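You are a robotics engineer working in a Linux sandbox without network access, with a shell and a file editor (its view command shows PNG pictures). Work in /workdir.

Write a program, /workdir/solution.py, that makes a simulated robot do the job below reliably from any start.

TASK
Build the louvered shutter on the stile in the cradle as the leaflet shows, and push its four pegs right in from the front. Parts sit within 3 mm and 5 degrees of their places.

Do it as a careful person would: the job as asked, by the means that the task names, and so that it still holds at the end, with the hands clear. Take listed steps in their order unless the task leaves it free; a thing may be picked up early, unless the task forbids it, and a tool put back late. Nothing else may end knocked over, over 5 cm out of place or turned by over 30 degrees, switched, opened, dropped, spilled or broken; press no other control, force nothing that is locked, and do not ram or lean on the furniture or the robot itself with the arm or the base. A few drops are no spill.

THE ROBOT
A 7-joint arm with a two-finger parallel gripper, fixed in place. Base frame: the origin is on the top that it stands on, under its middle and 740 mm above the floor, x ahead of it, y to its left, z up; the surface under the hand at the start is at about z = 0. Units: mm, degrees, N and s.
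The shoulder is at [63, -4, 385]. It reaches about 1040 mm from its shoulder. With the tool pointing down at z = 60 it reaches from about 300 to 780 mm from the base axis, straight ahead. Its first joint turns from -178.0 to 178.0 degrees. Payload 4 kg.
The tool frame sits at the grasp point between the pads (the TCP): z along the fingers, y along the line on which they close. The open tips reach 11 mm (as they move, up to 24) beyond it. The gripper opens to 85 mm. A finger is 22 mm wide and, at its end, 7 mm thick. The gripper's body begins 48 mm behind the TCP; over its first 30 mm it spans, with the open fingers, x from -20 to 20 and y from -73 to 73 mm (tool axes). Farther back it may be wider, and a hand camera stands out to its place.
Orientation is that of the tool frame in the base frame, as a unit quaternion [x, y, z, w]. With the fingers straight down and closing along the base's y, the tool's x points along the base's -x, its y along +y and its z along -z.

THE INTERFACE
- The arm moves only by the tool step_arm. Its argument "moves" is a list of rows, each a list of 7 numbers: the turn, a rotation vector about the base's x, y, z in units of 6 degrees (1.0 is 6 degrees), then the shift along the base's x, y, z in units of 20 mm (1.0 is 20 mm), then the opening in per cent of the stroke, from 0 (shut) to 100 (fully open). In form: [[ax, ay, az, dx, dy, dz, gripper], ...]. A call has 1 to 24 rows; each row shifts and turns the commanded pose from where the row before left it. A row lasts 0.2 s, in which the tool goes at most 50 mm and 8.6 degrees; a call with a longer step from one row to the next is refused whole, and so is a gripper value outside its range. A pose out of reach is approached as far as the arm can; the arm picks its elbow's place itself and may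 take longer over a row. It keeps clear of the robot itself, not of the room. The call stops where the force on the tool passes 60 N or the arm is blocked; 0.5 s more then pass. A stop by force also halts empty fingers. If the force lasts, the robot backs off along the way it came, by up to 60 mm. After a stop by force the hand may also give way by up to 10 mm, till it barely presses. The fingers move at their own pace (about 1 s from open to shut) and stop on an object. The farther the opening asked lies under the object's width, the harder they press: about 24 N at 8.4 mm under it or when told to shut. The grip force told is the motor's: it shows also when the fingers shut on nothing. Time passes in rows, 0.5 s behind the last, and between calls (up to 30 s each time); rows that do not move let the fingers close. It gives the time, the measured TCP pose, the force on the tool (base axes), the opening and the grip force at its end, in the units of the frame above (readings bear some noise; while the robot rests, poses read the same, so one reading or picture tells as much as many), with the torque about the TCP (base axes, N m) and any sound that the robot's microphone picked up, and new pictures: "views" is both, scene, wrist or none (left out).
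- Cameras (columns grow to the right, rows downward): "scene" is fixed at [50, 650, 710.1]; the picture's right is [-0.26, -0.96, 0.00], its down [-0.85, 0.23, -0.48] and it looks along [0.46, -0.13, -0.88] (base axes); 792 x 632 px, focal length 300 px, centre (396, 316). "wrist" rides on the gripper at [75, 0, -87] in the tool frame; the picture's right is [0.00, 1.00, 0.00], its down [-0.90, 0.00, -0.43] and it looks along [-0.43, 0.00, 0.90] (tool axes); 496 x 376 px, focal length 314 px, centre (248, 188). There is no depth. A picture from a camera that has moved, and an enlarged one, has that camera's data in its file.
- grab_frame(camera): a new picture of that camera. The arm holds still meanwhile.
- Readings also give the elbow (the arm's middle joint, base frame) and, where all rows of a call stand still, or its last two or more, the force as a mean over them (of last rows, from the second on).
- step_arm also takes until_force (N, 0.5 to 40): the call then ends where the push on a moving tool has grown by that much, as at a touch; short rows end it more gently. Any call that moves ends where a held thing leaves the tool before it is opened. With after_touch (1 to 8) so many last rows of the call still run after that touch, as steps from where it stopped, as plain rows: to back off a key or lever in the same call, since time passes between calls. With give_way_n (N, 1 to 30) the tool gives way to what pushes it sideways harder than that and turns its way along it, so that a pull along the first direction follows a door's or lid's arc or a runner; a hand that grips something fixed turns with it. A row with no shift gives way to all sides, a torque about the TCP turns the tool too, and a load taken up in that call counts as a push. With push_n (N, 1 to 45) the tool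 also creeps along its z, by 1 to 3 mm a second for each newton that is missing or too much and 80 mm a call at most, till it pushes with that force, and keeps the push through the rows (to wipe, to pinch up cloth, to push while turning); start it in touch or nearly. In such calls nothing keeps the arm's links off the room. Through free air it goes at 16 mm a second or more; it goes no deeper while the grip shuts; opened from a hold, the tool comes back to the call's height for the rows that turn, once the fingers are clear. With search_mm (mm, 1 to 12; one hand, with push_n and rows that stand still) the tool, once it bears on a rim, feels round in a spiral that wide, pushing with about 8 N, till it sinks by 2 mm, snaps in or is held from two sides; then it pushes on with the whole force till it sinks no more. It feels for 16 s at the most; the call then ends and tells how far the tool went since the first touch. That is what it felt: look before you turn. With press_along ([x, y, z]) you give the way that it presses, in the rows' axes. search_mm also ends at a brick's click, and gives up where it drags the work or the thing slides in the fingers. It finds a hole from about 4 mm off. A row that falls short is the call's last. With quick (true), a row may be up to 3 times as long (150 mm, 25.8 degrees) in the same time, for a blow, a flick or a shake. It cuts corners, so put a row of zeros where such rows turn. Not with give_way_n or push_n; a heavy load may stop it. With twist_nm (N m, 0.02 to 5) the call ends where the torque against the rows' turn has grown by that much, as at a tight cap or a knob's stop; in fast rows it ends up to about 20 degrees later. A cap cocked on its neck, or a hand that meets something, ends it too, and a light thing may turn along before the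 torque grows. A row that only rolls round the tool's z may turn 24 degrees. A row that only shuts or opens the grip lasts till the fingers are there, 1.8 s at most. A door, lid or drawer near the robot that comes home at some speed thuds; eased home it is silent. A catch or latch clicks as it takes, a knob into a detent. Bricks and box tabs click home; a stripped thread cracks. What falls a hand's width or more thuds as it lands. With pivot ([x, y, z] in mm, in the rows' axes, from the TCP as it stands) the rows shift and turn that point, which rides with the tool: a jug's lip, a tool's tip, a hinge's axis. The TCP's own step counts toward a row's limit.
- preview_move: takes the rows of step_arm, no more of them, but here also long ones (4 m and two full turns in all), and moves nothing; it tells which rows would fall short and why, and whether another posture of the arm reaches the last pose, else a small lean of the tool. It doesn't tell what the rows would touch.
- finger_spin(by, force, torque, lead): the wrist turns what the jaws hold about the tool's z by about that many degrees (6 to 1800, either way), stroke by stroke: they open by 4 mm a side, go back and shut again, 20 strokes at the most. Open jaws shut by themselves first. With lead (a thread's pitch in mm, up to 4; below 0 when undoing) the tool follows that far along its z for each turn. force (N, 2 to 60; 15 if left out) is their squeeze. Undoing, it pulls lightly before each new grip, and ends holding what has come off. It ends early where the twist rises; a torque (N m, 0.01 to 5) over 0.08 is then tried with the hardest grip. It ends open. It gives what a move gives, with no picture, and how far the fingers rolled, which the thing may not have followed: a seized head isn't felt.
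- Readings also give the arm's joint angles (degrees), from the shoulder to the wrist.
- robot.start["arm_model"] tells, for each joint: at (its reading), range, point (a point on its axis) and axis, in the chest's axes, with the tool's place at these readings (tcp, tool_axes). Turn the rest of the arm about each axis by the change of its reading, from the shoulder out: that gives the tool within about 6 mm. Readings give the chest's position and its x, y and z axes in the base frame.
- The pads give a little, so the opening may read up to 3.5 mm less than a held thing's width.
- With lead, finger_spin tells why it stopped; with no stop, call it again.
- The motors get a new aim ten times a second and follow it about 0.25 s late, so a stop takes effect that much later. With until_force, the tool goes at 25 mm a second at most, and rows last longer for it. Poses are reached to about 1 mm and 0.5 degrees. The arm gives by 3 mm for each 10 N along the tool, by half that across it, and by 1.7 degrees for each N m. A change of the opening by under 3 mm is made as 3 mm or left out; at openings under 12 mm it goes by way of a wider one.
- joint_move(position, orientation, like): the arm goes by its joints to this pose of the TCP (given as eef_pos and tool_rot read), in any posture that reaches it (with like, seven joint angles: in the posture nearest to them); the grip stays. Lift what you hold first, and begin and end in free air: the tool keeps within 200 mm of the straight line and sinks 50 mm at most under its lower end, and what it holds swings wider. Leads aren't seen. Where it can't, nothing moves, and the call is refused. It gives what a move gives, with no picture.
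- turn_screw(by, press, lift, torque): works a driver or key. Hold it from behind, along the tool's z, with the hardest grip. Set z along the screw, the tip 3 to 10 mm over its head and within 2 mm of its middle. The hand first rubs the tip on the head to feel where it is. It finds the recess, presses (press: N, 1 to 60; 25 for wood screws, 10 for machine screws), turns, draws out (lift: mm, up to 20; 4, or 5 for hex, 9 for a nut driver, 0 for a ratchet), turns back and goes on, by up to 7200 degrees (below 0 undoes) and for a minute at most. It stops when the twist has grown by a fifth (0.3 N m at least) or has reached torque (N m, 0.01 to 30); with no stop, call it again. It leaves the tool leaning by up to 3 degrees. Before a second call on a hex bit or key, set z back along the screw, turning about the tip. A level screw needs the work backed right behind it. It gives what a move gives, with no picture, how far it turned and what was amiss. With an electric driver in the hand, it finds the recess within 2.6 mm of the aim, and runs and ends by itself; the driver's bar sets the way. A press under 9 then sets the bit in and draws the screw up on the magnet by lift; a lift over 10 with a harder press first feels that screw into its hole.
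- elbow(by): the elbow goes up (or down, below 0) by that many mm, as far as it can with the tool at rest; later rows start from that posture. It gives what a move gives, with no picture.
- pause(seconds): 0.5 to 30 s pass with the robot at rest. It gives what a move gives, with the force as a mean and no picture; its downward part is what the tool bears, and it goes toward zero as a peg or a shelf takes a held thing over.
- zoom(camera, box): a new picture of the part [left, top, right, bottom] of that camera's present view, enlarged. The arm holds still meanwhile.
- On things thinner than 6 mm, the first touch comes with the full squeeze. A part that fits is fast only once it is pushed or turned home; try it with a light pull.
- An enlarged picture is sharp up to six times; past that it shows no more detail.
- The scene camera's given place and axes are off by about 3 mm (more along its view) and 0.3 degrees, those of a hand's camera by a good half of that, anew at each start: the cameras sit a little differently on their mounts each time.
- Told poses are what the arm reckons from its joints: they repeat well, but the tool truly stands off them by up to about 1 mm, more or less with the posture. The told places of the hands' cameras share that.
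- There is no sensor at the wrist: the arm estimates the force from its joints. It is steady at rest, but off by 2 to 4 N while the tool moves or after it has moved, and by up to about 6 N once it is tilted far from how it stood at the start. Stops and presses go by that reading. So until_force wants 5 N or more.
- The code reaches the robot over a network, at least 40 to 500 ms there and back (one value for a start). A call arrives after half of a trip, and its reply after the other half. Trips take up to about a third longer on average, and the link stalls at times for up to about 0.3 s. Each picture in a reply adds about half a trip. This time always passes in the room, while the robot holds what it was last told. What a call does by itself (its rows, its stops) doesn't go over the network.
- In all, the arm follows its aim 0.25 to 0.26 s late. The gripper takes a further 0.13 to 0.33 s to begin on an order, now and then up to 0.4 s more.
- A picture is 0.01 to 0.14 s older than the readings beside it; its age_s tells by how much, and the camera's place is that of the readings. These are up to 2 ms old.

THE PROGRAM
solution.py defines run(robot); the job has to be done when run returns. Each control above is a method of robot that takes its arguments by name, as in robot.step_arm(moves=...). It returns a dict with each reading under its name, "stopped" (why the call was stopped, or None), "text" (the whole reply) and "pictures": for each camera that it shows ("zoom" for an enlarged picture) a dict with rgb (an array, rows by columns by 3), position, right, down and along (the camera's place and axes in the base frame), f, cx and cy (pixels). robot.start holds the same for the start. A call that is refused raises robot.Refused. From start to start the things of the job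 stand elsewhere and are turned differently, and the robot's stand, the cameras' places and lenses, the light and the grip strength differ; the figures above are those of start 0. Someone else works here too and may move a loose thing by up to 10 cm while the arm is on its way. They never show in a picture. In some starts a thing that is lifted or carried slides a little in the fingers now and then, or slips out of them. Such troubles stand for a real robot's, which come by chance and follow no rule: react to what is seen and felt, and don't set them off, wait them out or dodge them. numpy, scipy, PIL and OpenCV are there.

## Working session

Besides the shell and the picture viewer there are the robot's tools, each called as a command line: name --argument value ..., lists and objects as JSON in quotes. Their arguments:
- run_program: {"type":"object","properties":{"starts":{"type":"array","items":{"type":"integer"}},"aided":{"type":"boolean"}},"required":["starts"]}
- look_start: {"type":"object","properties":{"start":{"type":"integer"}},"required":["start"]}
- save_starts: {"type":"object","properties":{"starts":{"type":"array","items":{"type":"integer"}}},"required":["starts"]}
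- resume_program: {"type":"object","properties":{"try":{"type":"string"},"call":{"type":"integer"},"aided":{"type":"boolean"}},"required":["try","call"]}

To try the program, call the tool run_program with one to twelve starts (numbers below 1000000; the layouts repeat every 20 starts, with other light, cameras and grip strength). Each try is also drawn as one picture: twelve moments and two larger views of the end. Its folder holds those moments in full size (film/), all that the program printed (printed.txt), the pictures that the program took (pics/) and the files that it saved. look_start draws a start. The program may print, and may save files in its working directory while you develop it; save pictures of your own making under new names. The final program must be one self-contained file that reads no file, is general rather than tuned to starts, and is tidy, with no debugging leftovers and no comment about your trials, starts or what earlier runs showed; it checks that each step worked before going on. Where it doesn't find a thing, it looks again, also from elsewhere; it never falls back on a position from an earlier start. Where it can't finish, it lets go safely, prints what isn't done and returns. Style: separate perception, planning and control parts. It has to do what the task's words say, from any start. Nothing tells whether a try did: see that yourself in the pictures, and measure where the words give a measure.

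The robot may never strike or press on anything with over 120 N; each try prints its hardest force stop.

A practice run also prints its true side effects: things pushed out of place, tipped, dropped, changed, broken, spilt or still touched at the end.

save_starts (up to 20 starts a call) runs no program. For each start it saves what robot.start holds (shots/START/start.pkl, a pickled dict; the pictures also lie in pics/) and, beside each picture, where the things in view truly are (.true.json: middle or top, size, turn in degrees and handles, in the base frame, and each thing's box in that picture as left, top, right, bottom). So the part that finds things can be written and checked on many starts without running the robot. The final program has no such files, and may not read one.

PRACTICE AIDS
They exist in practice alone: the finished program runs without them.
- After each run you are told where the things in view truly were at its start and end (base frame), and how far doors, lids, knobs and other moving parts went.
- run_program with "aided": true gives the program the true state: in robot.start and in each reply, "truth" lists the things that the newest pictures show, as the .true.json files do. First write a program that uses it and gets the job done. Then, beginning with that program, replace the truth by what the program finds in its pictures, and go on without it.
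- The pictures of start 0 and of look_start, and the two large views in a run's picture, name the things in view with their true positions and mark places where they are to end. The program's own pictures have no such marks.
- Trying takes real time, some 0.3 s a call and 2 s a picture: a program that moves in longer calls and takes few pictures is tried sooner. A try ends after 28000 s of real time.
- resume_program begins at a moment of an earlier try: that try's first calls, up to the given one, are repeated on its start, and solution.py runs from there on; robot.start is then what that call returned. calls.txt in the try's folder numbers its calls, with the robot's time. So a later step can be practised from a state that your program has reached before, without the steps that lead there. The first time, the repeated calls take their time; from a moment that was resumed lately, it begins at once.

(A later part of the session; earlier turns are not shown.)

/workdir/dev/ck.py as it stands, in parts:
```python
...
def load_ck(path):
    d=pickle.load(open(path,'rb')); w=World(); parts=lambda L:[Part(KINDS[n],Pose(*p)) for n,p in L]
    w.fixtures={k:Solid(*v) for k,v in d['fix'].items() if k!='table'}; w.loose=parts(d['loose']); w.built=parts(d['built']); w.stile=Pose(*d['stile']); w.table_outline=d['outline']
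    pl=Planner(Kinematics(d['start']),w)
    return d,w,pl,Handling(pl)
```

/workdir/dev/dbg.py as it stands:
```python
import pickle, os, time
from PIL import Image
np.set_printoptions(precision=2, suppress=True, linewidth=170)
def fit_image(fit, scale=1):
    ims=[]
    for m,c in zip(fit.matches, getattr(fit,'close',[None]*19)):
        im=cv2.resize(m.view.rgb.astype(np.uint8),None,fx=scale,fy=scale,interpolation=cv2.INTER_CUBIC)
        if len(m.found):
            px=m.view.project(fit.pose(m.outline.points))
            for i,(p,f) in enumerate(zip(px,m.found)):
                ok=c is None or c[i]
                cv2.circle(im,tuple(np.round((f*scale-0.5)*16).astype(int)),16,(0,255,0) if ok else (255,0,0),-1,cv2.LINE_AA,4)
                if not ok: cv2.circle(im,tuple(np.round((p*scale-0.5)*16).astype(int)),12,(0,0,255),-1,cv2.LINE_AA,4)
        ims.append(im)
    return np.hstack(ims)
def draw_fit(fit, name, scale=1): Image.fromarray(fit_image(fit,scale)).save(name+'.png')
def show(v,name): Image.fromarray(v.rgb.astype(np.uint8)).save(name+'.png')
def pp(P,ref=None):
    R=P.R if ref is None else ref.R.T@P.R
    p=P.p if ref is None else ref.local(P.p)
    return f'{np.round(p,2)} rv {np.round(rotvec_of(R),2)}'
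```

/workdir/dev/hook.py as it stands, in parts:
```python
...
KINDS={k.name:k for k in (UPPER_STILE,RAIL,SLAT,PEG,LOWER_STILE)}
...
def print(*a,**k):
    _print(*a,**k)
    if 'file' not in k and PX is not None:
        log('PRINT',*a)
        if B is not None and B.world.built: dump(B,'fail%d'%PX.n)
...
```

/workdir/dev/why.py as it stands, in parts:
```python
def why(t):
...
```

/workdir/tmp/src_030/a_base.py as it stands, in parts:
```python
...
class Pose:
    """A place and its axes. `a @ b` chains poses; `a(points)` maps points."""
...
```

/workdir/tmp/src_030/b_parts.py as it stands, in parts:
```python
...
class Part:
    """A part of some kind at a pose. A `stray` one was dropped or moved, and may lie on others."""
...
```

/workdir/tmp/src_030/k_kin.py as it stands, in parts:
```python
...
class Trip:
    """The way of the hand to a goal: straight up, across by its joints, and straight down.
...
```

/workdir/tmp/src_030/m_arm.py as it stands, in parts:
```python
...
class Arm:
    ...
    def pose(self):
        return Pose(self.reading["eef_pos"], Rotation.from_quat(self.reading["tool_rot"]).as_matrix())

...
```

```bash
cd /workdir && cat src/p_hand.py src/m_arm.py && cat dev/why.py && ls runs/030_start32/*.pkl | tr '\n' ' '
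```

```text
class Porter:
    """Picks parts up and lays them down."""

    def __init__(self, arm, handling, lookout):
        self.arm, self.handling, self.lookout, self.world = arm, handling, lookout, handling.world

    def fetch(self, kind, grips):
        """Gets a part of this kind into one of the grips, by way of a better place if need be."""
        laid = self.put_down(grips) if self.arm.held else None
        for _ in range(8):
            parts = [laid] if laid else self.handling.next_parts(kind)
            if not parts:
                raise Setback(f"no {kind.name} is to be seen")
            picks = self.handling.picks(parts, grips)
            if not picks or (picks[0].cost > 4 and not laid):
                laid = self.rearrange(parts, grips)
            elif self.take(picks[0]):
                return
        raise Setback(f"the {kind.name} lies badly")

    def put_down(self, grips):
        """Lays the held part where one of the grips can take it, and returns it as it lies."""
        arm = self.arm
        plan = self.handling.best_rest(arm.carried, [Pick(arm.carried, arm.carried.pose, arm.grip, 0.0)], grips)
        if plan is None:
            raise Setback(f"no place to lay the {arm.held.kind.name} down")
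        return self.lay(plan[1])

    def put_aside(self):
        """Lays the held part on the nearest free place, or lets it go from as low as the hand gets."""
        arm, obstacles = self.arm, self.world.solid()
        rests = self.handling.table_rests(arm.carried)
        for rest in (rest.shifted(lift * EZ) for lift in (0, 15, 30, 45) for rest in rests):
            if np.isfinite(self.handling.planner.cost(arm.holding_at(rest), arm.width + 8, obstacles, 2.0)):
                return self.lay(rest)
        raise Setback(f"no place to lay the {arm.held.kind.name} down")

    def rearrange(self, parts, grips):
        """Makes one of the parts easier to take by the grips. Returns it if it is now ready for them."""
        plan = self.handling.transfer(parts, grips)
        if plan:
            return self.lay(plan[1]) if self.take(plan[0]) else None
        part, plan = parts[0], self.handling.turn_over(parts[0])
        if plan is None:
            self.drag(part)
        elif self.take(plan[0]):
            part = self.lay(plan[1])
        self.world.loose.remove(part)
        if not self.lookout.examine(part.kind, part.pose.p):
            raise Setback(f"the {part.kind.name} is not where it was left")
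        return None

    def drag(self, part):
        """Draws a part over the table with the shut fingertips."""
        arm, plan = self.arm, self.handling.drag(part)
        if plan is None:
            self.world.loose.remove(part)
            raise Setback(f"no way to take the {part.kind.name}")
        touch, shift = plan
        arm.travel(touch.shifted(50 * EZ), 0)
        arm.move(touch.shifted(14 * EZ))
        arm.feel(touch.shifted(-min(10, part.pose.p[2]) * EZ))
        pressed = arm.aim.shifted(-2.5 * EZ)
        arm.move(pressed)
        arm.move(pressed.shifted(shift), step=5, until_force=20)
        part.pose = part.pose.shifted((arm.aim.p - pressed.p) * [1, 1, 0])
        arm.move(arm.aim.shifted(55 * EZ))

    def take(self, pick):
        """Looks at the part from just above, grips it and lifts it. False if it lies too differently for that."""
        arm, part, grip = self.arm, pick.part, pick.grip
        obstacles = self.world.solid(part)
        self.handling.failures.append(pick.tool)
        views = self.lookout.view_ends(part) if part.kind is UPPER_STILE else []
        reaches = (20.0, 10.0, 5.0, 3.0) if views else (6.0, 3.0, 1.5, 0.7)
        arm.travel(pick.hover, grip.opening)
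        fit = fit_lying(views + [arm.view()], part.kind, pick.stance, obstacles, reaches)
        if fit.support < 0.55 or fit.end_support < 0.25:
            self.world.loose.remove(part)
            raise Setback(f"the {part.kind.name} is not where it was")
        part.pose = fit.pose
        pick = self.handling.pick(part, fit.pose, grip, obstacles)
        if not np.isfinite(pick.cost):
            return False
        if np.linalg.norm(pick.hover.p - arm.aim.p) > 3:
            arm.move(pick.hover)
        self.world.loose.remove(part)
        if arm.feel(pick.tool) > 3:
            raise Setback(f"something is in the way of the fingers at the {part.kind.name}")
        if not grip.width - 5 < arm.set_opening(0) < grip.width + 4:
            arm.set_opening(grip.opening)
            raise Setback(f"the fingers missed the {part.kind.name}")
        arm.held = Part(part.kind, grip.closed.inverse().shifted(arm.pose.local(pick.tool.p) * [1, 0, 1]))
        arm.grip, arm.held_width = grip, arm.width
        self.handling.failures.pop()
        arm.move(*self.handling.way_out(pick, arm.held), step=15)
        return True

    def check_hold(self, view):
        """Finds how the part sits in the fingers now. False if the picture doesn't tell."""
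        arm = self.arm
        fit = fit_held([view], arm.held, arm.pose, self.world.solid())
        if fit.support > 0.45:
            arm.held.pose = arm.pose.inverse() @ fit.pose
        return fit.support > 0.45

    def lay(self, rest):
        """Lays the held part down, and returns it as it lies."""
        arm, ground = self.arm, self.world.solid()
        above = rest.shifted(max(35.0, 55.0 - rest(arm.held.kind.skin)[:, 2].min()) * EZ)
        arm.travel(arm.holding_at(above))
        view = arm.view()
        self.check_hold(view)
        if arm.held.kind is SLAT and rest.p[2] > 30:
            stage = self.world.all_of(UPPER_STILE)[0]
            if fit_placed([view], stage, self.world.solid(stage) + arm.carried.solid).support < 0.4:
                self.world.loose.remove(stage)
                raise Setback("the upper stile is not where it was")
        arm.move(arm.holding_at(above))
        arm.feel(arm.holding_at(rest.shifted(0.3 * EZ)))
        part = arm.release(8)
        part.pose = settled(part.kind, part.pose, ground)
        self.world.loose.append(part)
        back = arm.aim.shifted(-22 * arm.aim.z)
        arm.move(back, back.shifted((above.p[2] - rest.p[2] - 10) * EZ))
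        return part


# =============================================================================
# Control
# =============================================================================


class Arm:
    """The robot, with a record of the pose and the opening last asked of it and of what it holds."""

    STROKE = 85.0

    def __init__(self, robot, planner):
        self.robot, self.planner = robot, planner
        self.reading = robot.start
        self.aim = self.pose
        self.opening = self.STROKE
        self.mount = Pose()
        self.held, self.grip, self.held_width = None, None, 0.0
        self.first_view = View(robot.start["pictures"]["wrist"])
        self.camera = self.pose.inverse() @ self.first_view.told

    @property
    def pose(self):
        return Pose(self.reading["eef_pos"], Rotation.from_quat(self.reading["tool_rot"]).as_matrix())

    @property
    def joints(self):
        return np.array(self.reading["joint angles"], float)

    @property
    def force(self):
        return np.array(self.reading["ft_force"], float)

    @property
    def width(self):
        return self.reading["width"]

    def _row(self, start, end):
        row = [*rotvec_of(end.R @ start.R.T) / 6, *(end.p - start.p) / 20, 100 * self.opening / self.STROKE]
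        return [float(value) for value in row]

    def _aim_after(self, stop, poses):
        """Where the robot's commanded pose is after a call through these poses."""
        if not stop:
            return poses[-1]
        row = re.search(r"row (\d+).*row's line", stop)
        if row is None:
            return self.pose
        start, end = poses[int(row[1]) - 1], poses[int(row[1])]
        line = end.p - start.p
        return start.toward(end, (self.pose.p - start.p) @ line / max(line @ line, 1e-6))

    def _note(self, reading, poses):
        """Takes in the reply to a move through the poses. False if the robot stopped on the way."""
        self.reading = reading
        self.aim = self._aim_after(reading["stopped"], poses)
        if self.held is not None and (self.width < self.held_width - 6 or "left the tool" in (reading["stopped"] or "")):
            name, self.held = self.held.kind.name, None
            raise Setback(f"the {name} slipped out of the fingers")
        return not reading["stopped"]

    def follow(self, poses, **options):
        """One row to each pose in turn. False if the robot stopped on the way."""
        for first in range(0, len(poses), 24):
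            batch = [self.aim, *poses[first:first + 24]]
            rows = [self._row(*pair) for pair in zip(batch, batch[1:])]
            if not self._note(self.robot.step_arm(moves=rows, **options), batch):
                return False
        return True

    def move(self, *poses, step=30.0, spin=7.5, **options):
        """Along straight lines through the poses. False if the robot stopped on the way."""
        stops = [self.aim, *poses]
        return self.follow([pose for pair in zip(stops, stops[1:]) for pose in straight(*pair, step, spin)], **options)

    def steered(self, goal):
        """The pose to ask for in order to reach the goal, given how the arm now lags behind its aim."""
        pose = self.pose
        return Pose(goal.p + self.aim.p - pose.p, self.aim.R @ pose.R.T @ goal.R)

    def _swing(self, pose, joints):
        """By an even turn of all joints to a pose. False if the robot stopped on the way."""
        try:
            reading = self.robot.joint_move(position=pose.p.tolist(), like=joints.tolist(),
                                            orientation=Rotation.from_matrix(pose.R).as_quat().tolist())
        except self.robot.Refused:
            return self.move(*(step for step, _ in self.planner.kinematics.sweep(self.joints, joints)[:-1]), pose)
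        return self._note(reading, [self.aim, pose])

    def travel(self, goal, opening=None):
        """To the goal by a clear route, the fingers going to the opening meanwhile."""
        start, regrip = self.aim, opening is not None and abs(opening - self.opening) > 1
        gap = max(self.width, opening) if regrip else self.width
        (top, _), *stations = Trip(self.planner, start, self.joints, goal, gap, self.held).stations()
        self.opening = opening if regrip else self.opening
        arrived = (top is start or self.move(top, step=45)) and all(self._swing(*station) for station in stations)
        if arrived and (self.aim is not goal or (regrip and top is start)):
            arrived = self.move(goal, step=45)
        if not arrived or np.linalg.norm(self.pose.p - goal.p) > 5:
            raise Setback("the arm fell short of its goal")

    def feel(self, goal, step=5.0, force=10.0):
        """Slowly in a straight line until something is in the way. Returns how far the tool fell short."""
        way, end = unit(goal.p - self.aim.p), goal.p + self.pose.p - self.aim.p
        for _ in range(4):
            start = self.pose
            if self.move(goal, step=step, until_force=force) or (self.pose.p - start.p) @ way < 0.7:
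                break
        return (end - self.pose.p) @ way

    def set_opening(self, opening):
        self.opening = opening
        self.follow([self.aim])
        return self.width

    def release(self, slack):
        """Opens the fingers a little, and returns the part that they held, at its present pose."""
        part, self.held = self.carried, None
        self.set_opening(max(self.held_width, self.grip.width) + slack)
        return part

    @property
    def carried(self):
        """The held part in the base frame."""
        return Part(self.held.kind, self.pose @ self.held.pose)

    def holding_at(self, pose):
        """The tool's pose when the held part is at this one."""
        return pose @ self.held.pose.inverse()

    def view(self, points=None):
        """A picture from the hand camera, enlarged round the points if there are any."""
        if points is None:
            picture = self.robot.grab_frame(camera="wrist")["pictures"]["wrist"]
        else:
            box = self.first_view.box_round(points, self.pose @ self.camera @ self.mount)
            picture = self.robot.zoom(camera="wrist", box=box)["pictures"]["zoom"]
        return View(picture, self.mount, hand_solid(self.width).at(self.pose))


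def why(t):
    _print('start',t.start.p.round(),t.start.z.round(2),t.first.round(),'goal',t.goal.p.round(),t.goal.z.round(2),t.last.round(),'rooms',np.round(t.rooms,1))
    for lane in sum(t._lanes(),[]):
      for level in t.LEVELS:
        up,over=t._raised(t.start,t.first,level),t._raised(t.goal,t.last,level)
        if up[1] is None or over[1] is None: _print(len(lane),level,'raise',up[1] is None,over[1] is None); continue
        stations=[up,*t._between(up,over,lane),over]
        if any(j is None for _,j in stations): _print(len(lane),level,'station unreachable',[p.p.round() for p,j in stations if j is None]); continue
        across=[s for (_,a),(_,b) in zip(stations,stations[1:]) for s in t.kinematics.sweep(a,b)][:-1]
        f=lambda p,j:(round(t.planner.link_clearance(j,t.obstacles)),round(t.planner.hand_clearance(p,t.opening,t.obstacles,t.held),1))
        bad=[(i,len(across),p.p.round(),f(p,j),round(min(12,t._room(p)),1)) for i,(p,j) in enumerate(across) if not t._clear(p,j,min(12,t._room(p)))]
        legs=[(n,p.p.round(),f(p,j)) for n,leg,(_,j),room in zip('rd',(straight(t.start,up[0]),straight(t.goal,over[0])),(up,over),t.rooms) for p in leg if not t._clear(p,j,min(6,room))]
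        _print(len(lane),level,'across',len(bad),bad[:1],bad[-1:],'legs',legs[:1])
runs/030_start32/ck_fail391.pkl runs/030_start32/ck_fail469.pkl runs/030_start32/ck_fail528.pkl runs/030_start32/ck_fail624.pkl runs/030_start32/ck_fail72.pkl runs/030_start32/ck_fail759.pkl runs/030_start32/ck_fail771.pkl runs/030_start32/ck_fail783.pkl runs/030_start32/ck_fail795.pkl runs/030_start32/ck_fail807.pkl runs/030_start32/ck_fail819.pkl runs/030_start32/ck_fail831.pkl runs/030_start32/ck_fail833.pkl runs/030_start32/ck_fail99.pkl runs/030_start32/ck_peg1.pkl runs/030_start32/ck_peg2.pkl runs/030_start32/ck_peg3.pkl runs/030_start32/ck_peg4.pkl runs/030_start32/ck_rail1.pkl runs/030_start32/ck_rail2.pkl runs/030_start32/ck_slat1.pkl runs/030_start32/ck_slat10.pkl runs/030_start32/ck_slat2.pkl runs/030_start32/ck_slat3.pkl runs/030_start32/ck_slat4.pkl runs/030_start32/ck_slat5.pkl runs/030_start32/ck_slat6.pkl runs/030_start32/ck_slat7.pkl runs/030_start32/ck_slat8.pkl runs/030_start32/ck_slat9.pkl runs/030_start32/ck_upperstile.pkl runs/030_start32/stray120.pkl runs/030_start32/stray411.pkl runs/030_start32/stray489.pkl runs/030_start32/stray547.pkl runs/030_start32/stray644.pkl runs/030_start32/stray69.pkl runs/030_start32/stray93.pkl 
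```

```bash
cd /workdir && cat src/l_grips.py
```

```text
class Grip:
    """A way to hold a part, as the tool's pose in the part's frame.

    The fingers close across the part, `along` its x, with their tips a `gap` above its underside.
    The tool leans from straight down toward that x, and the camera is on that side unless
    `flipped`. A `skew` turns all this about the vertical, and the part follows as the fingers
    close. They come in wider than the part by the `slack`. The part lies with that `side` up.
    """

    def __init__(self, kind, along, lean, gap, flipped=False, skew=0.0, slack=14.0, cost=0.0, side=0):
        _, half_width, half_height = kind.half[[0, 2, 1]] if side % 2 else kind.half
        self.width, self.height, self.side, self.cost = 2 * half_width, 2 * half_height, side, cost
        self.opening = self.width / cos(skew) + 22 * abs(sin(skew)) + slack
        axes = leaning(EX, lean) * ([-1, -1, 1] if flipped else 1)
        pads = np.array([along, 0, gap - half_height + 11 * (cos(lean) + abs(sin(lean)))])
        closed = Pose(pads - (tip_reach(self.width) - 11) * axes[:, 2], axes)
        self.closed, self.pose = quarter_turns(side) @ closed, quarter_turns(side) @ closed.turned(skew * EZ, pads)


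BOTH = (False, True)
RELEASE_SLACK = 5.0
COMB_OFFSET = UPPER_STILE.half[1] + SLAT.half[1] * sin(SLOT_ANGLE) + SLAT.half[2] * cos(SLOT_ANGLE)


def lengthwise_peg_grip(aside, lean, flipped):
    """A peg taken between the back of its head and its tip."""
    grip = Grip(Kind("peg", 4, [0], centred(8, 23, 8), Outline(), None), aside, lean, 2.0, flipped, slack=12,
                cost=0.8 + abs(lean) / 40 + abs(aside) / 10)
    grip.pose = grip.closed = Pose(12 * EX, turn(90 * EZ)) @ grip.pose
    return grip


# Grips by which a part is only carried to a better place.
CARRYING_GRIPS = {
    RAIL: [Grip(RAIL, along, lean, 4.0, skew=skew, cost=abs(skew) / 10 + abs(along) / 80 + abs(lean) / 60)
           for along, lean in ((0, 0), (0, -25), (0, 25), (-20, 45), (-45, 62)) for skew in (0, 14, -14, 28, -28)],
    SLAT: [Grip(SLAT, along, lean, gap, flipped, slack=8, cost=(gap + 5) / 8 + abs(along) / 200 + abs(lean) / 20)
           for along in (-33, -43, -53, -63) for lean in (0, 20, -20) for gap in (-5, 1.3) for flipped in BOTH],
    PEG: [Grip(PEG, along, lean, 2.0, flipped, slack=12, cost=abs(lean) / 40 + abs(along) / 10)
          for along in (0, 6, 11, -6) for lean in (0, 15, -15, 30, -30) for flipped in BOTH]
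    + [lengthwise_peg_grip(aside, lean, flipped)
       for aside in (0, 5, -5) for lean in (0, 15, -15, 30, -30) for flipped in BOTH],
    UPPER_STILE: [Grip(UPPER_STILE, 0, lean, 8.0, skew=skew, cost=abs(skew) / 10)
                  for lean in (0, 28, -28, 45) for skew in (0, 20, -20)],
}

AWKWARD_GRIPS = {
    RAIL: [Grip(RAIL, along, lean, gap, flipped, cost=1 + gap / 20 + abs(lean) / 60)
           for along in (0, -35) for lean in (0, 25, -25, 50, -50) for gap in (4, 14) for flipped in BOTH],
    SLAT: [Grip(SLAT, along, lean, gap, flipped, slack=8, cost=1 + (gap + 5) / 16 + abs(lean) / 60)
           for along in (0, -20, -40, -60) for lean in (0, 25, -25, 50, -50) for gap in (-3, 1.3) for flipped in BOTH]
    + [Grip(SLAT, along, 0, 1.8, slack=3.6, cost=2) for along in range(-60, 1, 15)],
    PEG: [Grip(PEG, along, lean, gap, flipped, slack=8, cost=1 + gap / 10 + abs(lean) / 40)
          for along in (0, 8, -8) for lean in (0, 25, -25, 45, -45) for gap in (2, 8) for flipped in BOTH],
    UPPER_STILE: [Grip(UPPER_STILE, along, lean, 20.0, flipped, cost=1 + abs(along) / 20)
                  for along in (0, -20) for lean in (0, 28, -28, 50, -50) for flipped in BOTH],
}

# The few of all these that tell whether a place on the table is a good one.
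PLAIN_GRIPS = {RAIL: CARRYING_GRIPS[RAIL][:15:5], UPPER_STILE: CARRYING_GRIPS[UPPER_STILE][::3],
               SLAT: CARRYING_GRIPS[SLAT][26:36:4] + AWKWARD_GRIPS[SLAT][-5::2],
               PEG: CARRYING_GRIPS[PEG][:6:2] + CARRYING_GRIPS[PEG][40:46:2]}

# Shallow grips by which a part that lies on the wrong side is tipped onto the next.
TURNING_GRIPS = {
    kind: [Grip(kind, 0, lean, 2 * kind.half[2 - side % 2] - 13, side=side, cost=abs(lean) / 30)
           for side in (1, 2, 3) for lean in (0, 25, -25, 45, -45)] for kind in CARRYING_GRIPS}

# Grips by which a part can be put in its seat, with the camera looking at its leading end.
RAIL_GRIPS = [Grip(RAIL, along, lean, 4.0, cost=abs(lean - 55) / 40)
              for along, lean in ((-35, 55), (-10, 45), (-35, 65), (5, 35))]
SLAT_GRIPS = [Grip(SLAT, along, 65, gap, slack=12, cost=cost)
              for along, gap, cost in ((-53, -6.6, 0), (-69, -6.6, 1.5), (-69, -9.6, 1.6), (-70, -12.6, 1.7))]
STILE_GRIPS = [Grip(UPPER_STILE, 0, lean, 12.0, cost=abs(lean) / 40) for lean in (0, 15, -15, 28, -28)]
PEG_GRIPS = [Grip(PEG, 5.5 - 11 * (cos(lean) + sin(lean)), lean, 2.0, True, slack=12, cost=lean / 60)
             for lean in (10, 20, 25, 30)]


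def standing(stile, x, height, facing):
    """The pose of a part that stands on the stile, x down, with its upper face toward a bearing."""
    return stile @ Pose([x, 0, height], axes_from(heading(facing), heading(facing + 90)))


def rail_seats(stile, mortise):
    return [standing(stile, MORTISE_X[mortise], 18 + RAIL.half[0], facing) for facing in (-90, 90)]


def slat_seat(stile, slot):
    return standing(stile, SLOT_X[slot], 18 - SLOT_DEPTH + SLAT.half[0], SLOT_ANGLE - 90)


def stile_seats(stile):
    seat = stile.shifted((36 + 2 * RAIL.half[0]) * EZ)
    return [seat, seat.reversed()]


PEG_HOLES = list(itertools.product((LOWER_STILE, UPPER_STILE), range(2)))


def peg_seat(stile, mortise):
    """A peg's pose when it is right in a hole of this stile."""
    height = (PEG_HOLE_DEPTH - 18) * (1 if stile.kind is UPPER_STILE else -1)
    return stile.pose @ Pose([MORTISE_X[mortise], -15 - PEG.half[0], height], turn(90 * EZ))


class Pick:
    """A part, the stance of it that a grip refers to, and that grip.

    At `hover` the hand waits and looks, above anything that may lie on the table.
    """

    def __init__(self, part, stance, grip, cost):
        self.part, self.stance, self.grip, self.cost = part, stance, grip, cost
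        self.tool = stance @ grip.pose
        lowest = self.tool(hand_skin(round(grip.opening)))[:, 2].min()
        up = EZ - self.tool.y * self.tool.y[2]
        self.hover = self.tool.shifted(max(35.0, 52.0 - lowest) * up / max(up[2], 0.3))


class Handling:
    """Chooses parts, grips, and places to lay a part down so as to grip it anew."""

    LEAST_ROOM = 0.7

    def __init__(self, planner):
        self.planner, self.world, self.kinematics = planner, planner.world, planner.kinematics
        self.failures = []

    def pick(self, part, stance, grip, obstacles):
        """The pick with its cost, which is infinite if it can't be made and high if the like has failed."""
        pick = Pick(part, stance, grip, np.inf)
        if pick.tool.z[2] > -0.2 or abs(pick.tool.y[2]) > 0.7:
            return pick
        joints, cost = self.kinematics.posture(pick.tool)
        if joints is None or self.planner.link_clearance(joints, obstacles) < 15:
            return pick
        room = min(self.planner.hand_clearance(pick.tool, gap, obstacles) for gap in (grip.opening, grip.width))
        if room > self.LEAST_ROOM:
            failures = sum(np.abs(tool(25 * np.eye(3)) - pick.tool(25 * np.eye(3))).max() < 8 for tool in self.failures)
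            pick.cost = (max(cost, self.planner.cost(pick.hover, grip.opening, obstacles, 5.0))
                         + grip.cost + 1 / room + failures ** 2)
        return pick

    def picks(self, parts, grips, without=()):
        """All ways to take one of these parts by one of these grips, easiest first."""
        picks = []
        for part in parts:
            obstacles = self.world.solid(part, *without)
            picks += [self.pick(part, stance, grip, obstacles) for stance in part.stances() for grip in grips]
        return sorted((pick for pick in picks if np.isfinite(pick.cost)), key=lambda pick: pick.cost)

    def way_out(self, pick, held):
        """The tool's poses for lifting a gripped part, which is first drawn out from under the stand's plate."""
        obstacles, low = self.world.solid(pick.part), pick.tool.shifted(10 * EZ)
        points, width = pick.tool(held.pose(held.kind.skin)), pick.grip.width
        for length, angle in itertools.product(range(0, 141, 10), range(0, 360, 15)):
            shift = length * heading(angle)
            if UNDER_STAND.distance(points * [1, 1, 0] + shift).min() > 18 and (not length or all(
                    np.isfinite(self.planner.cost(low.shifted(share * shift), width, obstacles, 1.0, held=held))
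                    for share in (0.25, 0.5, 0.75, 1))):
                return [low, low.shifted(shift)][:length] + [pick.hover.shifted(10 * EZ + shift)]
        return [pick.hover.shifted(10 * EZ)]

    def seat_cost(self, tool, opening, stops):
        """How awkward the tool's pose at a seat is, or the worst of its `stops(tool)` on the way there."""
        obstacles = self.world.solid()
        return max(self.planner.cost(pose, opening, obstacles, 2.0) for pose in (tool, *stops(tool)))

    def usable(self, grips, seats, stops):
        """Those grips by which a part can be put in one of its seats, easiest first."""
        costs = [grip.cost + min(self.seat_cost(seat @ grip.pose, grip.opening, stops) for seat in seats)
                 for grip in grips]
        if not np.isfinite(min(costs)):
            raise Setback("its place is out of reach")
        return [grips[i] for i in np.argsort(costs) if costs[i] < min(costs) + 1.5]

    def rail_sightings(self, tool):
        """Where the tool goes, from its pose at the upper stile's seat, for a look at each rail's top."""
        stile, sightings = self.world.stile, []
        tool = tool.shifted(42 * EZ - 50 * stile.y)
        lens = tool @ LENS
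        seen = lens.p + lens.z * (stile_seats(stile)[0].p[2] - lens.p[2]) / lens.z[2]
        for x in MORTISE_X:
            way = (x - stile.local(seen)[0]) * stile.x
            tools = [tool.shifted(way - less * unit(way)) for less in (0, 20, 40, 60)]
            costs = [self.kinematics.posture(pose)[1] + 0.2 * index for index, pose in enumerate(tools)]
            sightings.append(tools[np.argmin(costs)])
        return sightings

    def comb_slide(self):
        """The shift along the shutter that keeps the upper stile's end off the robot while it combs from behind."""
        stile = self.world.stile
        points = stile(UPPER_STILE.skin + 45 * EY) - self.kinematics.shoulder
        return max((shift * stile.x for shift in (0, 20, -20, 42, -42)),
                   key=lambda shift: min(100, np.linalg.norm((points + shift)[:, :2], axis=1).min()))

    def slat_release(self, stile, slot, grip_pose):
        """Where to let go of a slat, as deep and upright as the rails and its neighbours allow, and the cost."""
        seat = slat_seat(stile, slot)
        firm, yielding = (sum([part.solid for part in self.world.built if (part.kind is SLAT) == soft], Solid())
                          for soft in BOTH)
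        choices = []
        for short, tilt in ((0, 0), (3, 0), (3, 1.5), (3, -1.5), (5, 2.5), (5, -2.5)):
            pose = seat.shifted(short * EZ).turned(tilt * seat.z, seat((SLAT.half[0] - 9) * EX))
            room, give = (self.planner.hand_clearance(pose @ grip_pose, SLAT.width + RELEASE_SLACK, solid)
                          for solid in (firm, yielding))
            choices.append((0.3 * (short + abs(tilt)) + 1.5 * max(0, 3 - room) + 0.5 * max(0, 2 - give), pose))
        return min(choices, key=lambda choice: choice[0])

    def slat_grip(self, slot):
        return min(SLAT_GRIPS, key=lambda grip: grip.cost + self.slat_release(self.world.stile, slot, grip.pose)[0])

    def peg_release(self, seat, grip_pose):
        """How far short of its seat a peg has to be let go, so that the hand keeps off the shutter."""
        shorts, obstacles = (0, 3, 6, 9, 12), self.world.solid()
        rooms = [self.planner.hand_clearance(seat.shifted(-short * seat.x) @ grip_pose, 21, obstacles) for short in shorts]
        return next((short for short, room in zip(shorts, rooms) if room > 1), shorts[-1])

    def _easiest(self, tools, opening, margin, without):
        obstacles = self.world.solid(*without)
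        costs = [self.planner.cost(tool, opening, obstacles, margin) for tool in tools]
        if not np.isfinite(min(costs)):
            raise Setback("the peg is out of reach")
        return tools[np.argmin(costs)]

    def poke(self, seat):
        """The shut hand's pose when the edge of its fingertips touches the back of a seated peg."""
        edge = Pose([11, 0, -tip_reach(0)])
        tools = [seat @ Pose([PEG.half[0] - PEG_HEAD, 0, 0], grip.pose.R) @ edge for grip in PEG_GRIPS]
        return self._easiest(tools, 0, -1.0, ())

    def pinch(self, stile, mortise):
        """The hand's pose for pinching an upper peg and its stile together."""
        spot = stile.pose @ Pose([MORTISE_X[mortise], -PEG_HEAD / 2, 0])
        tools = [side @ Grip(UPPER_STILE, 0, lean, 6.0).pose
                 for side in (spot, spot.reversed()) for lean in (0, 15, -15, 28, -28, 38, -38, 48, -48)]
        return self._easiest(tools, 85, 2.0, ())

    def next_parts(self, kind):
        """The parts of a kind that may be taken next: strays before others, and slats from the stage's end."""
        parts, stages = self.world.all_of(kind), self.world.all_of(UPPER_STILE)
        if any(part.stray for part in parts):
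            return sorted((part for part in parts if part.stray), key=lambda part: -part.pose.p[2])[:1]
        return sorted(parts, key=lambda part: np.linalg.norm(part.pose.p - stages[0].pose.p)) if stages else parts

    def rests(self, part):
        """Poses in which the part could be laid down: slats across the upper stile, others on the table."""
        if part.kind is not SLAT or not self.world.all_of(UPPER_STILE):
            return self.table_rests(part)
        stage = self.world.all_of(UPPER_STILE)[0]
        top = stage.pose @ quarter_turns(stage.side) @ Pose(stage.kind.half[2 - stage.side % 2] * EZ)
        return [top @ Pose([x, 0, SLAT.half[2]], turn(angle * EZ))
                for x in (0, 50, -50, 100, -100, 150, -150) for angle in (90, -90)]

    def table_rests(self, part):
        obstacles = self.world.solid(part) + UNDER_STAND.grown(25)
        spots = np.array([self.kinematics.shoulder * [1, 1, 0] + reach * heading(angle)
                          for reach in range(330, 721, 30) for angle in range(-90, 130, 4)])
        spots = spots[obstacles.distance(spots + 15 * EZ) > 14.9]
        footprint = np.unique(part.kind.solid.grown(4).skin(12.0) * [1, 1, 0], axis=0)
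        rests = []
        for spot in sorted(spots, key=lambda spot: np.linalg.norm(spot - part.pose.p)):
            nearby = obstacles.near(spot, 250)
            for angle in range(0, 360, 30):
                rest = Pose(spot, turn((bearing(self.kinematics.outward(spot)) + angle) * EZ))
                if (self.world.overhang(rest(footprint)).max() < max(0, part.kind.length / 2 - 110)
                        and nearby.distance(rest(footprint) + 8 * EZ).min() > 7.9):
                    rests.append(rest.shifted(part.kind.half[2] * EZ))
        return rests[:400:1 + len(rests[:400]) // 100]

    def best_rest(self, part, firsts, grips):
        """Of the first picks, the best to lay the part where one of the grips can take it, and that place."""
        obstacles = self.world.solid(part)
        onward = [min((self.pick(part, rest, grip, obstacles) for grip in grips), key=lambda pick: pick.cost)
                  for rest in self.rests(part)]
        onward = sorted((pick for pick in onward if np.isfinite(pick.cost)), key=lambda pick: pick.cost)[:8]
        choices = [(first.cost + second.cost + self.pick(part, rest, first.grip, obstacles).cost / 2, first, rest)
                   for first in firsts for second in onward for rest in Part(part.kind, second.stance).stances()]
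        cost, first, rest = min(choices, key=lambda choice: choice[0], default=(np.inf, None, None))
        return (first, rest) if np.isfinite(cost) else None

    def transfer(self, parts, grips):
        """A pick and a place to lay the part from which it can be taken by one of the grips, or None."""
        kind = parts[0].kind
        for choice, ways in ((parts[:3], CARRYING_GRIPS), (parts[3:], CARRYING_GRIPS), (parts, AWKWARD_GRIPS)):
            picks = sorted(self.picks(choice, ways[kind]), key=lambda pick: pick.cost + 0.5 * parts.index(pick.part))
            for part in dict.fromkeys(pick.part for pick in picks):
                plan = self.best_rest(part, [pick for pick in picks if pick.part is part][:6], grips)
                if plan:
                    return plan
        return None

    def turn_over(self, part):
        """A pick, and a tilted pose from which the part falls onto its next side when let go, or None."""
        picks = self.picks([part], TURNING_GRIPS[part.kind])[:4] if part.side else []
        obstacles, choices = self.world.solid(part), []
        for pick, rest in itertools.product(picks, self.table_rests(part) if picks else []):
            grip = pick.grip
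            tilt = (np.degrees(np.arctan2(grip.width, grip.height)) + 11) * (1 if grip.side == 1 else -1)
            tilted = on_table(part.kind, rest @ Pose(axes=turn(tilt * EX)) @ quarter_turns(-grip.side))
            lowest = (tilted @ grip.closed)(hand_skin(round(grip.width + 8)))[:, 2].min()
            tilted = tilted.shifted(max(0, 2 - lowest) * EZ)
            cost = max(self.planner.cost(tilted.shifted(lift * EZ) @ grip.closed, grip.width + 8, obstacles, 1.0)
                       for lift in (0, 50))
            choices.append((pick.cost + cost + np.linalg.norm(rest.p - part.pose.p) / 300, pick, tilted))
        cost, pick, tilted = min(choices, key=lambda choice: choice[0], default=(np.inf, None, None))
        return (pick, tilted) if np.isfinite(cost) else None

    def _touches(self, part, obstacles):
        """Poses in which the shut fingertips can press on top of a part, with their costs, easiest first."""
        tips = np.array([[x, y, tip_reach(0)] for x in (-11, 11) for y in (-7, 7)])
        across, choices = np.cross(EZ, unit(part.pose.x * [1, 1, 0])), []
        for aside in (0, 0.5, -0.5):
            spot = part.pose.p + aside * part.kind.half[1] * across
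            spot[2] = part.solid.top_under(spot[None], 300.0)[0]
            for yaw, lean, roll in itertools.product(range(-75, 76, 15), (0, 15, 28, 45, 62), (0, 90, -90)):
                axes = leaning(turn(yaw * EZ) @ self.kinematics.outward(spot), lean) @ turn(roll * EZ)
                heights = tips @ axes[2]
                tool = Pose(spot - axes @ tips[heights < heights.min() + 1].mean(axis=0), axes)
                if spot[2] > 1 and (lean < 30 or not roll) and (lean or not roll):
                    cost = max(self.planner.cost(tool.shifted(lift * EZ), 0, obstacles, 1.5) for lift in (0, 50))
                    choices.append((cost + lean / 40 + abs(roll) / 200 + 2 * abs(aside), tool))
        return sorted((choice for choice in choices if np.isfinite(choice[0])), key=lambda choice: choice[0])

    def _free_shifts(self, part, obstacles):
        """Level shifts that slide a part into nothing, shortest first."""
        footprint = np.unique(part.pose(part.kind.skin).round() * [1, 1, 0], axis=0) + 3 * EZ
        nearby, shifts = obstacles.near(part.pose.p, 550), []
        touching = np.sum(nearby.distance(footprint) < 0)
        for way in (self.world.stile.R @ heading(angle) for angle in range(0, 360, 15)):
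            for length in (5, 10, 16, 24, 34, 46, 60, 80, 100, 125, 150, 180, 210, 240, 270, 300):
                overlap = np.sum(nearby.distance(footprint + length * way) < 0)
                if overlap > touching + 2 or self.world.overhang(footprint + length * way).max() > 30:
                    break
                shifts += [] if overlap else [length * way]
        return sorted(shifts, key=np.linalg.norm)

    def drag(self, part):
        """A pose of the fingertips on a part, and a shift that takes it to where it can be gripped, or None."""
        kind, obstacles = part.kind, self.world.solid(part)
        level = on_table(kind, Pose(part.pose.p, turn(bearing(part.pose.x) * EZ)) @ quarter_turns(-part.side))
        grips = TURNING_GRIPS[kind] if part.side else PLAIN_GRIPS[kind]
        touches, least, plan = self._touches(part, obstacles)[:40], np.inf, None
        for shift in self._free_shifts(part, obstacles) if touches else ():
            effort = np.linalg.norm(shift) / 150
            if effort + 1 > least:
                break
            picks = self.picks([Part(kind, level.shifted(shift))], grips, [part])
            path = [*np.linspace(shift, 0 * shift, 5)[:-1], shift + 50 * EZ]
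            for _, tool in touches if picks and picks[0].cost + effort < least else ():
                if all(np.isfinite(self.planner.cost(tool.shifted(step), 0, obstacles, 1.5)) for step in path):
                    least, plan = picks[0].cost + effort, (tool, shift)
                    break
        return plan
```

```bash
cd /workdir && cat dev/ck.py dev/env.py | head -60; cat dev/dry.py
```

```text
exec(open('/workdir/dev/env.py').read())
def load_ck(path):
    d=pickle.load(open(path,'rb')); w=World(); parts=lambda L:[Part(KINDS[n],Pose(*p)) for n,p in L]
    w.fixtures={k:Solid(*v) for k,v in d['fix'].items() if k!='table'}; w.loose=parts(d['loose']); w.built=parts(d['built']); w.stile=Pose(*d['stile']); w.table_outline=d['outline']
    pl=Planner(Kinematics(d['start']),w)
    return d,w,pl,Handling(pl)
import glob,sys,time
for f in sorted(glob.glob('/workdir/src/*.py'))+['/workdir/dev/dbg.py']: exec(compile(open(f).read(),f,'exec'))
import json
def truth(s):
    out={}
    for f in sorted(glob.glob(f'/workdir/shots/{s}/pics/*.true.json')):
        T=json.load(open(f))
        for t in (T if isinstance(T,list) else T['things']): out[(t['name'],tuple(t['centre']))]=t
    return list(out.values())
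def start(s): return pickle.load(open(f'/workdir/shots/{s}/start.pkl','rb'))
def load_pic(path):
    d=json.load(open(path[:-4]+'.json')); d={k:(np.array(v) if isinstance(v,list) else v) for k,v in d.items()}
    d['rgb']=np.array(Image.open(path).convert('RGB')); return d
CAM=Pose([75,0,-87],np.column_stack([EY,[-cos(25.5),0,-sin(25.5)],[-sin(25.5),0,cos(25.5)]]))
def wview(path,opening=85,mount=Pose()):
    d=load_pic(path); told=View(d).told
    return View(d,mount,hand_solid(opening).at(told@CAM.inverse()))
def survey(s):
    d=sorted(glob.glob(f'/workdir/runs/01[345]_start{s}'))[-1]
    mp,mR,sp,sR,T=pickle.load(open(d+'/log.pkl','rb')); m=Pose(mp,mR)
    return [wview(f,mount=m) for f in sorted(glob.glob(d+'/pics/*wrist.png'))[1:]],Pose(sp,sR),T+[t for t in truth(s) if 'slat' in t['name']]
KINDS={k.name:k for k in (UPPER_STILE,RAIL,SLAT,PEG,LOWER_STILE)}
def layout(s):
    d=pickle.load(open('/workdir/tmp/layouts.pkl','rb'))[s]
    return Pose(*d['st']),Pose(*d['lf']),[Part(KINDS[n],Pose(p,R)) for n,p,R in d['parts']]
"""dry run: planning only, perfect perception, random drops.  usage: dry.py pdrop seed layouts..."""
__name__='x'; exec(open('/workdir/dev/feas.py').read())
import types,traceback
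class Refused(Exception): pass
class Dry:
    Refused=Refused
    def __init__(s,st,kin):
        s.start=st; s.kin=kin; s.pose=Pose(st['eef_pos'],Rotation.from_quat(st['tool_rot']).as_matrix()); s.q=np.array(st['joint angles']); s.w=85.; s.stop=0; s.drop=None; s.events=[]; s.n=0
    def reading(s,stopped=None):
        s.n+=1
        return {'eef_pos':s.pose.p,'tool_rot':Rotation.from_matrix(s.pose.R).as_quat(),'joint angles':s.q,'ft_force':np.zeros(3),'width':s.w,'stopped':stopped}
    def tick(s,dt):
        if s.drop is None or B.arm.held is None: return False
        s.drop-=dt
        if s.drop>0: return False
        s.drop=None; s.stop=0; s.w=0; land(B.arm.held.kind,s.pose@B.arm.held.pose); return True
    def step_arm(s,moves,**k):
        for m in moves:
            p=s.pose.turned(np.array(m[:3])*6).shifted(np.array(m[3:6])*20); q=s.kin.nearest(p,s.q)
            if q is None: say('  ! unreachable row',p.p.round(),s.q.round()); return s.reading('fell short')
            if np.abs(q-s.q)[3:].max()>40: say('  ! jump',s.q.round(),q.round())
            s.pose,s.q=p,q; s.w=max(m[6]*0.85,s.stop)
            if m[6]>0: s.stop=0
            if s.tick(0.2): return s.reading('left the tool')
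        s.tick(0.0); s.drop=s.drop and max(s.drop-0.7,0.01)
        return s.reading()
    def joint_move(s,position,like,orientation):
        like=np.array(like); sw=s.kin.sweep(s.q,like)
        for p,q in sw:
            s.pose,s.q=p,q
            if s.tick(2.8/len(sw)): return s.reading('left the tool')
        s.pose=Pose(position,Rotation.from_quat(orientation).as_matrix()); return s.reading()
def say(*a): OUT.append(' '.join(map(str,a)))
def land(kind,pose,side=None,spread=25):
    w=B.world; ground=w.solid()
    for i in range(200):
        upright=abs(pose.x[2])>0.7 or kind is PEG
        yaw=RNG.uniform(0,360) if upright else bearing(pose.x)+RNG.normal()*20
        p=Pose(pose.p*[1,1,0]+RNG.normal(size=3)*[1,1,0]*(spread+25*(upright and kind is not PEG)+i/4),turn(yaw*EZ))
        k=(RNG.choice([0,0,0,1]) if kind is RAIL else RNG.choice([0,0,0,0,1,2,3]) if kind is UPPER_STILE else 0) if side is None else side
        r=settled(kind,p,ground) if k==0 else on_table(kind,p@quarter_turns(-k))
        if r.z[2]<0.85 and k==0: continue
        if (ground+STAND).distance(r(kind.skin)).min()<(-3 if k==0 else -0.1) or w.overhang(r.p[None])[0]>25 or r.p[2]>60: continue
        break
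    part=Part(kind,r,True); HIDDEN.append(part); say('  drop',kind.name,'side',part.side,'at',w.stile.local(r.p).round(),'x',(w.stile.R.T@r.x).round(2),'z%.2f'%r.z[2],'r%.0f'%np.hypot(*r.p[:2]))
class F:
    def __init__(s,p): s.pose=p; s.support=s.end_support=1; s.count=100
fit_lying=lambda views,kind,guess,*a: F(guess)
fit_held=lambda views,held,tool,ob: F(tool@held.pose)
fit_placed=lambda views,part,ob: F(part.pose)
is_in_place=lambda *a: True
peg_gap=lambda views,*a: 0 if views else say('  ! no peg view') or 0
Arm.view=lambda s,points=None: types.SimpleNamespace(camera=s.pose@s.camera,clear=1,free_of=lambda x:1)
def _survey(s):
    s.overview(s.OVERVIEW)
    for part in list(HIDDEN): _examine(s,part.kind,part.pose.p)
def _examine(s,kind,spot):
    views=[]; points=spot*[1,1,0]+[[x,y,25] for x in (-30,30) for y in (-30,30)]
    for _ in range(3): views+=s.look_at(points,240+0.6*kind.length,unlike=[v.camera.p for v in views])
    if len(views)<3: say('  ! views',len(views))
    part=next(p for p in HIDDEN if p.kind is kind); HIDDEN.remove(part); part.stray=True; s.world.loose.append(part); return True
Lookout.survey=_survey; Lookout.examine=_examine
class Loose(list):
    def remove(s,p): list.remove(s,p); HIDDEN.append(p)
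_take=Porter.take
def take(s,pick):
    R.stop=0; s.arm.set_opening0=s.arm.set_opening
    def so(o):
        if o==0: R.stop=pick.grip.width; HIDDEN.remove(pick.part); R.drop=RNG.uniform(0.1,7) if RNG.random()<PD else None
        return Arm.set_opening(s.arm,o)
    s.arm.set_opening=so
    if pick.cost>3.5 or pick.part.stray: say('  take',pick.part.kind.name,gd(pick.grip),'c%.1f'%pick.cost)
    try: return _take(s,pick)
    finally: del s.arm.set_opening
Porter.take=take
_lay=Porter.lay
def lay(s,rest):
    part=_lay(s,rest)
    if rest.z[2]<0.95:
        k=Part(part.kind,rest).side; k=0 if k in part.kind.alike else k
        part.pose=on_table(part.kind,Pose(rest.p,turn(bearing(rest.x)*EZ))@quarter_turns(-k)); say('  turned to',part.side)
    return part
Porter.lay=lay
_drag=Porter.drag
def drag(s,part):
    a=part.pose.p.copy(); t=time.time(); _drag(s,part); say('  drag',part.kind.name,(s.world.stile.R.T@(part.pose.p-a)).round(),'%.0fs'%(time.time()-t))
    if abs(part.pose.z[2])>0.85 and part.side==0: part.pose=settled(part.kind,part.pose,s.world.solid(part))
Porter.drag=drag
_pinch=Builder.pinch_peg
def pinch(s,*a): _pinch(s,*a); return 0
Builder.pinch_peg=pinch
_poke=Builder.poke_peg
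def poke(s,*a): _poke(s,*a); return 0
Builder.poke_peg=poke
_print=print
def print(*a): say(' *',*a)
def fresh(s,seed=0,pd=0):
    global B,R,HIDDEN,OUT,RNG,PD
    w,pl,h=setup(s); st=start(s); R=Dry(st,pl.kinematics); B=Builder(R); B.world.__dict__.update(w.__dict__); B.world.loose=Loose(w.loose); HIDDEN=[]; OUT=[]; RNG=np.random.default_rng(seed*100+s); PD=pd
    return B
def job(s,seed,pd):
    fresh(s,seed,pd); t=time.time(); ok=True
    for name,step in B.steps()[1:]:
        n=len(OUT)
        try: ok=B.attempt(name,step)
        except Exception: say(traceback.format_exc()); ok=False
        if len(OUT)>n: OUT.insert(n,' = '+name)
        if not ok: break
    return ok,name,time.time()-t
if sys.argv[0].endswith('dry.py'):
  for s in map(int,sys.argv[3:]):
    ok,name,t=job(s,int(sys.argv[2]),float(sys.argv[1])); _print('LAYOUT',s,'OK' if ok else 'FAILED '+name,'%.0fs'%t,R.n,flush=True)
    last=None
    for l in OUT:
        if l!=last: _print(l)
        last=l
```

```bash
cd /workdir && cat > dev/t32.py <<'E'
exec(open('/workdir/dev/ck.py').read()); _print=print
exec(open('/workdir/dev/why.py').read())
d,w,pl,h=load_ck(sys.argv[1])
a,q,g,o=d['trip']; held=Part(KINDS[d['held'][0]],Pose(*d['held'][1])) if d['held'] else None
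t=Trip(pl,Pose(*a),q,Pose(*g),o,held); why(t)
print([(p.kind.name,p.pose.p.round()) for p in w.loose]); print(Pose(*g).R.round(2))
E
OMP_NUM_THREADS=1 python3 dev/t32.py runs/030_start32/ck_fail759.pkl;  OMP_NUM_THREADS=1 python3 dev/t32.py runs/030_start32/ck_fail783.pkl | cut -c1-250; grep -n -B8 -A8 "fell short" runs/030_start33/log.txt | cut -c1-200
```

```text
start [323. 187. 253.] [ 0. -0. -1.] [ 32.  15.  -4. 122.   2.  43.  53.] goal [339. 595.  74.] [ 0.03 -0.26 -0.97] [68. 83.  0. 18.  7. 92. 28.] rooms [31.4  3.9]
0 0 across 9 [(20, 31, array([414., 492., 166.]), (88, np.float64(10.6)), 12)] [(28, 31, array([367., 574., 100.]), (27, np.float64(2.5)), np.float64(10.3))] legs []
0 64 across 9 [(20, 31, array([414., 492., 168.]), (89, np.float64(10.4)), 12)] [(28, 31, array([367., 574., 104.]), (28, np.float64(2.4)), np.float64(10.7))] legs []
0 85 across 11 [(20, 31, array([413., 490., 181.]), (98, np.float64(10.5)), 12)] [(30, 31, array([349., 588., 106.]), (36, np.float64(6.4)), np.float64(9.1))] legs []
0 115 across 9 [(21, 31, array([410., 502., 193.]), (106, np.float64(11.3)), 12)] [(29, 31, array([358., 581., 142.]), (55, np.float64(8.9)), 12)] legs []
0 150 across 13 [(12, 25, array([388., 385., 231.]), (133, np.float64(11.3)), 12)] [(24, 25, array([332., 548., 170.]), (61, np.float64(1.9)), 12)] legs [('d', array([334., 583., 104.]), (59, np.float64(-6.7)))]
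0 195 across 8 [(19, 27, array([376., 468., 236.]), (131, np.float64(11.1)), 12)] [(26, 27, array([331., 549., 212.]), (102, np.float64(8.5)), 12)] legs [('d', array([335., 586., 107.]), (101, np.float64(-3.7)))]
0 245 across 0 [] [] legs [('d', array([336., 587., 111.]), (149, np.float64(-1.9)))]
0 300 across 0 [] [] legs [('d', array([337., 590., 108.]), (203, np.float64(0.2)))]
0 360 across 0 [] [] legs [('d', array([335., 586., 111.]), (259, np.float64(-3.7)))]
0 430 across 0 [] [] legs [('d', array([334., 583., 111.]), (285, np.float64(-6.4)))]
[('peg', array([352., 588.,   8.]))]
[[-0.12  0.99  0.03]
 [ 0.96  0.12 -0.26]
 [-0.26  0.   -0.97]]
start [385. 330. 452.] [ 0.24  0.24 -0.94] [47.  6.  2. 95. -0. 59.  0.] goal [339. 595.  74.] [ 0.03 -0.26 -0.97] [68. 83.  0. 18.  7. 92. 28.] rooms [223.2   3.9]
0 0 across 2 [(25, 27, array([356., 593., 111.]), (40, np.float64(9.2)), np.float64(9.9))] [(26, 27, array([348., 594.,  92.]), (34, np.float64(4.6)), np.float64(6.9))] legs []
0 64 across 2 [(25, 27, array([356., 593., 114.]), (42, np.float64(9.1)), np.float64(10.4))] [(26, 27, array([348., 594.,  96.]), (35, np.float64(4.5)), np.float64(7.4))] legs []
0 85 across 1 [(26, 27, array([347., 594., 116.]), (44, np.float64(4.0)), np.float64(10.3))] [(26, 27, array([347., 594., 116.]), (44, np.float64(4.0)), np.float64(10.3))] legs []
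0 115 across 1 [(21, 27, array([382., 574., 224.]), (125, np.float64(11.0)), 12)] [(21, 27, array([382., 574., 224.]), (125, np.float64(11.0)), 12)] legs []
0 150 across 4 [(17, 21, array([353., 537., 232.]), (122, np.float64(3.8)), 12)] [(20, 21, array([331., 554., 181.]), (73, np.float64(9.4)), 12)] legs [('d', array([334., 583., 104.]), (59, np.float64(-6.7)))]
0 195 across 2 [(19, 21, array([338., 548., 239.]), (128, np.float64(11.3)), 12)] [(20, 21, array([330., 554., 224.]), (114, np.float64(9.7)), 12)] legs [('d', array([335., 586., 107.]), (101, np.float64(-3.7)))]
0 245 across 0 [] [] legs [('d', array([336., 587., 111.]), (149, np.float64(-1.9)))]
0 300 across 0 [] [] legs [('d', array([337., 590., 108.]), (203, np.float64(0.2)))]
0 360 across 0 [] [] legs [('d', array([335., 586., 111.]), (259, np.float64(-3.7)))]
0 430 across 0 [] [] legs [('d', array([334., 583., 111.]), (285, np.float64(-6.4)))]
[('peg', array([352., 588.,   8.]))]
[[-0.12  0.99  0.03]
 [ 0.96  0.12 -0.26]
 [-0.26  0.   -0.97]]
207-[471 870] fit held peg [-0.37  0.22  0.1 ] rv [-0.05 -0.26  0.1 ] sup 0.86 end 0.82 n 36
208-[471 870] fit built lower stile [ 0.42 -0.5  -0.1 ] rv [-0.    0.   -0.01] sup 1.00 end 1.00 n 16
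209-[474 874] feel 0.2 err [0.4 0.2 0.1] F [-0.3  0.  -0.2] T [0.11, -0.12, 0.1]
210-[475 875] feel -0.2 err [0.2 0.3 0. ] F [ 0.3 -0.4 -0.8] T [0.25, -0.05, 0.12]
211-[476 876] opening 21.0 -> 21.2 grip 0.1
212-[481 884] feel 7.0 err [ 7.2 -0.3  0.1] F [ 8.7  1.4 -0.5] T [0.19, -0.37, -0.06]
213-[482 885] poke -1.0
214-[482 885] ===== peg 3
215:[485 890] PRINT peg 3: the arm fell short of its goal
216-[497 911] survey [] missing []
217-[501 925] fit lying peg [-0.45  0.66  0.  ] rv [ 0.    0.   -0.13] sup 0.96 end 0.97 n 78
218-[502 928] feel -0.4 err [-0.2 -0.1 -0.2] F [ 0.3 -0.6 -0.2] T [0.16, -0.01, 0.19]
219-[503 930] opening 0 -> 46.0 grip 22.0
220-[510 946] fit held peg [ 0.81 -1.24  0.23] rv [-0.7   0.01  0.31] sup 0.94 end 0.91 n 62
221-[512 950] feel -0.7 err [-0.1  0.2 -0.3] F [-0.4  0.8  1.6] T [-0.15, -0.2, 0.23]
222-[513 952] opening 54.0 -> 54.0 grip 0.1
223-[517 959] fit lying peg [-0.31 -0.44  0.  ] rv [ 0.    0.   -0.18] sup 1.00 end 1.00 n 88
```

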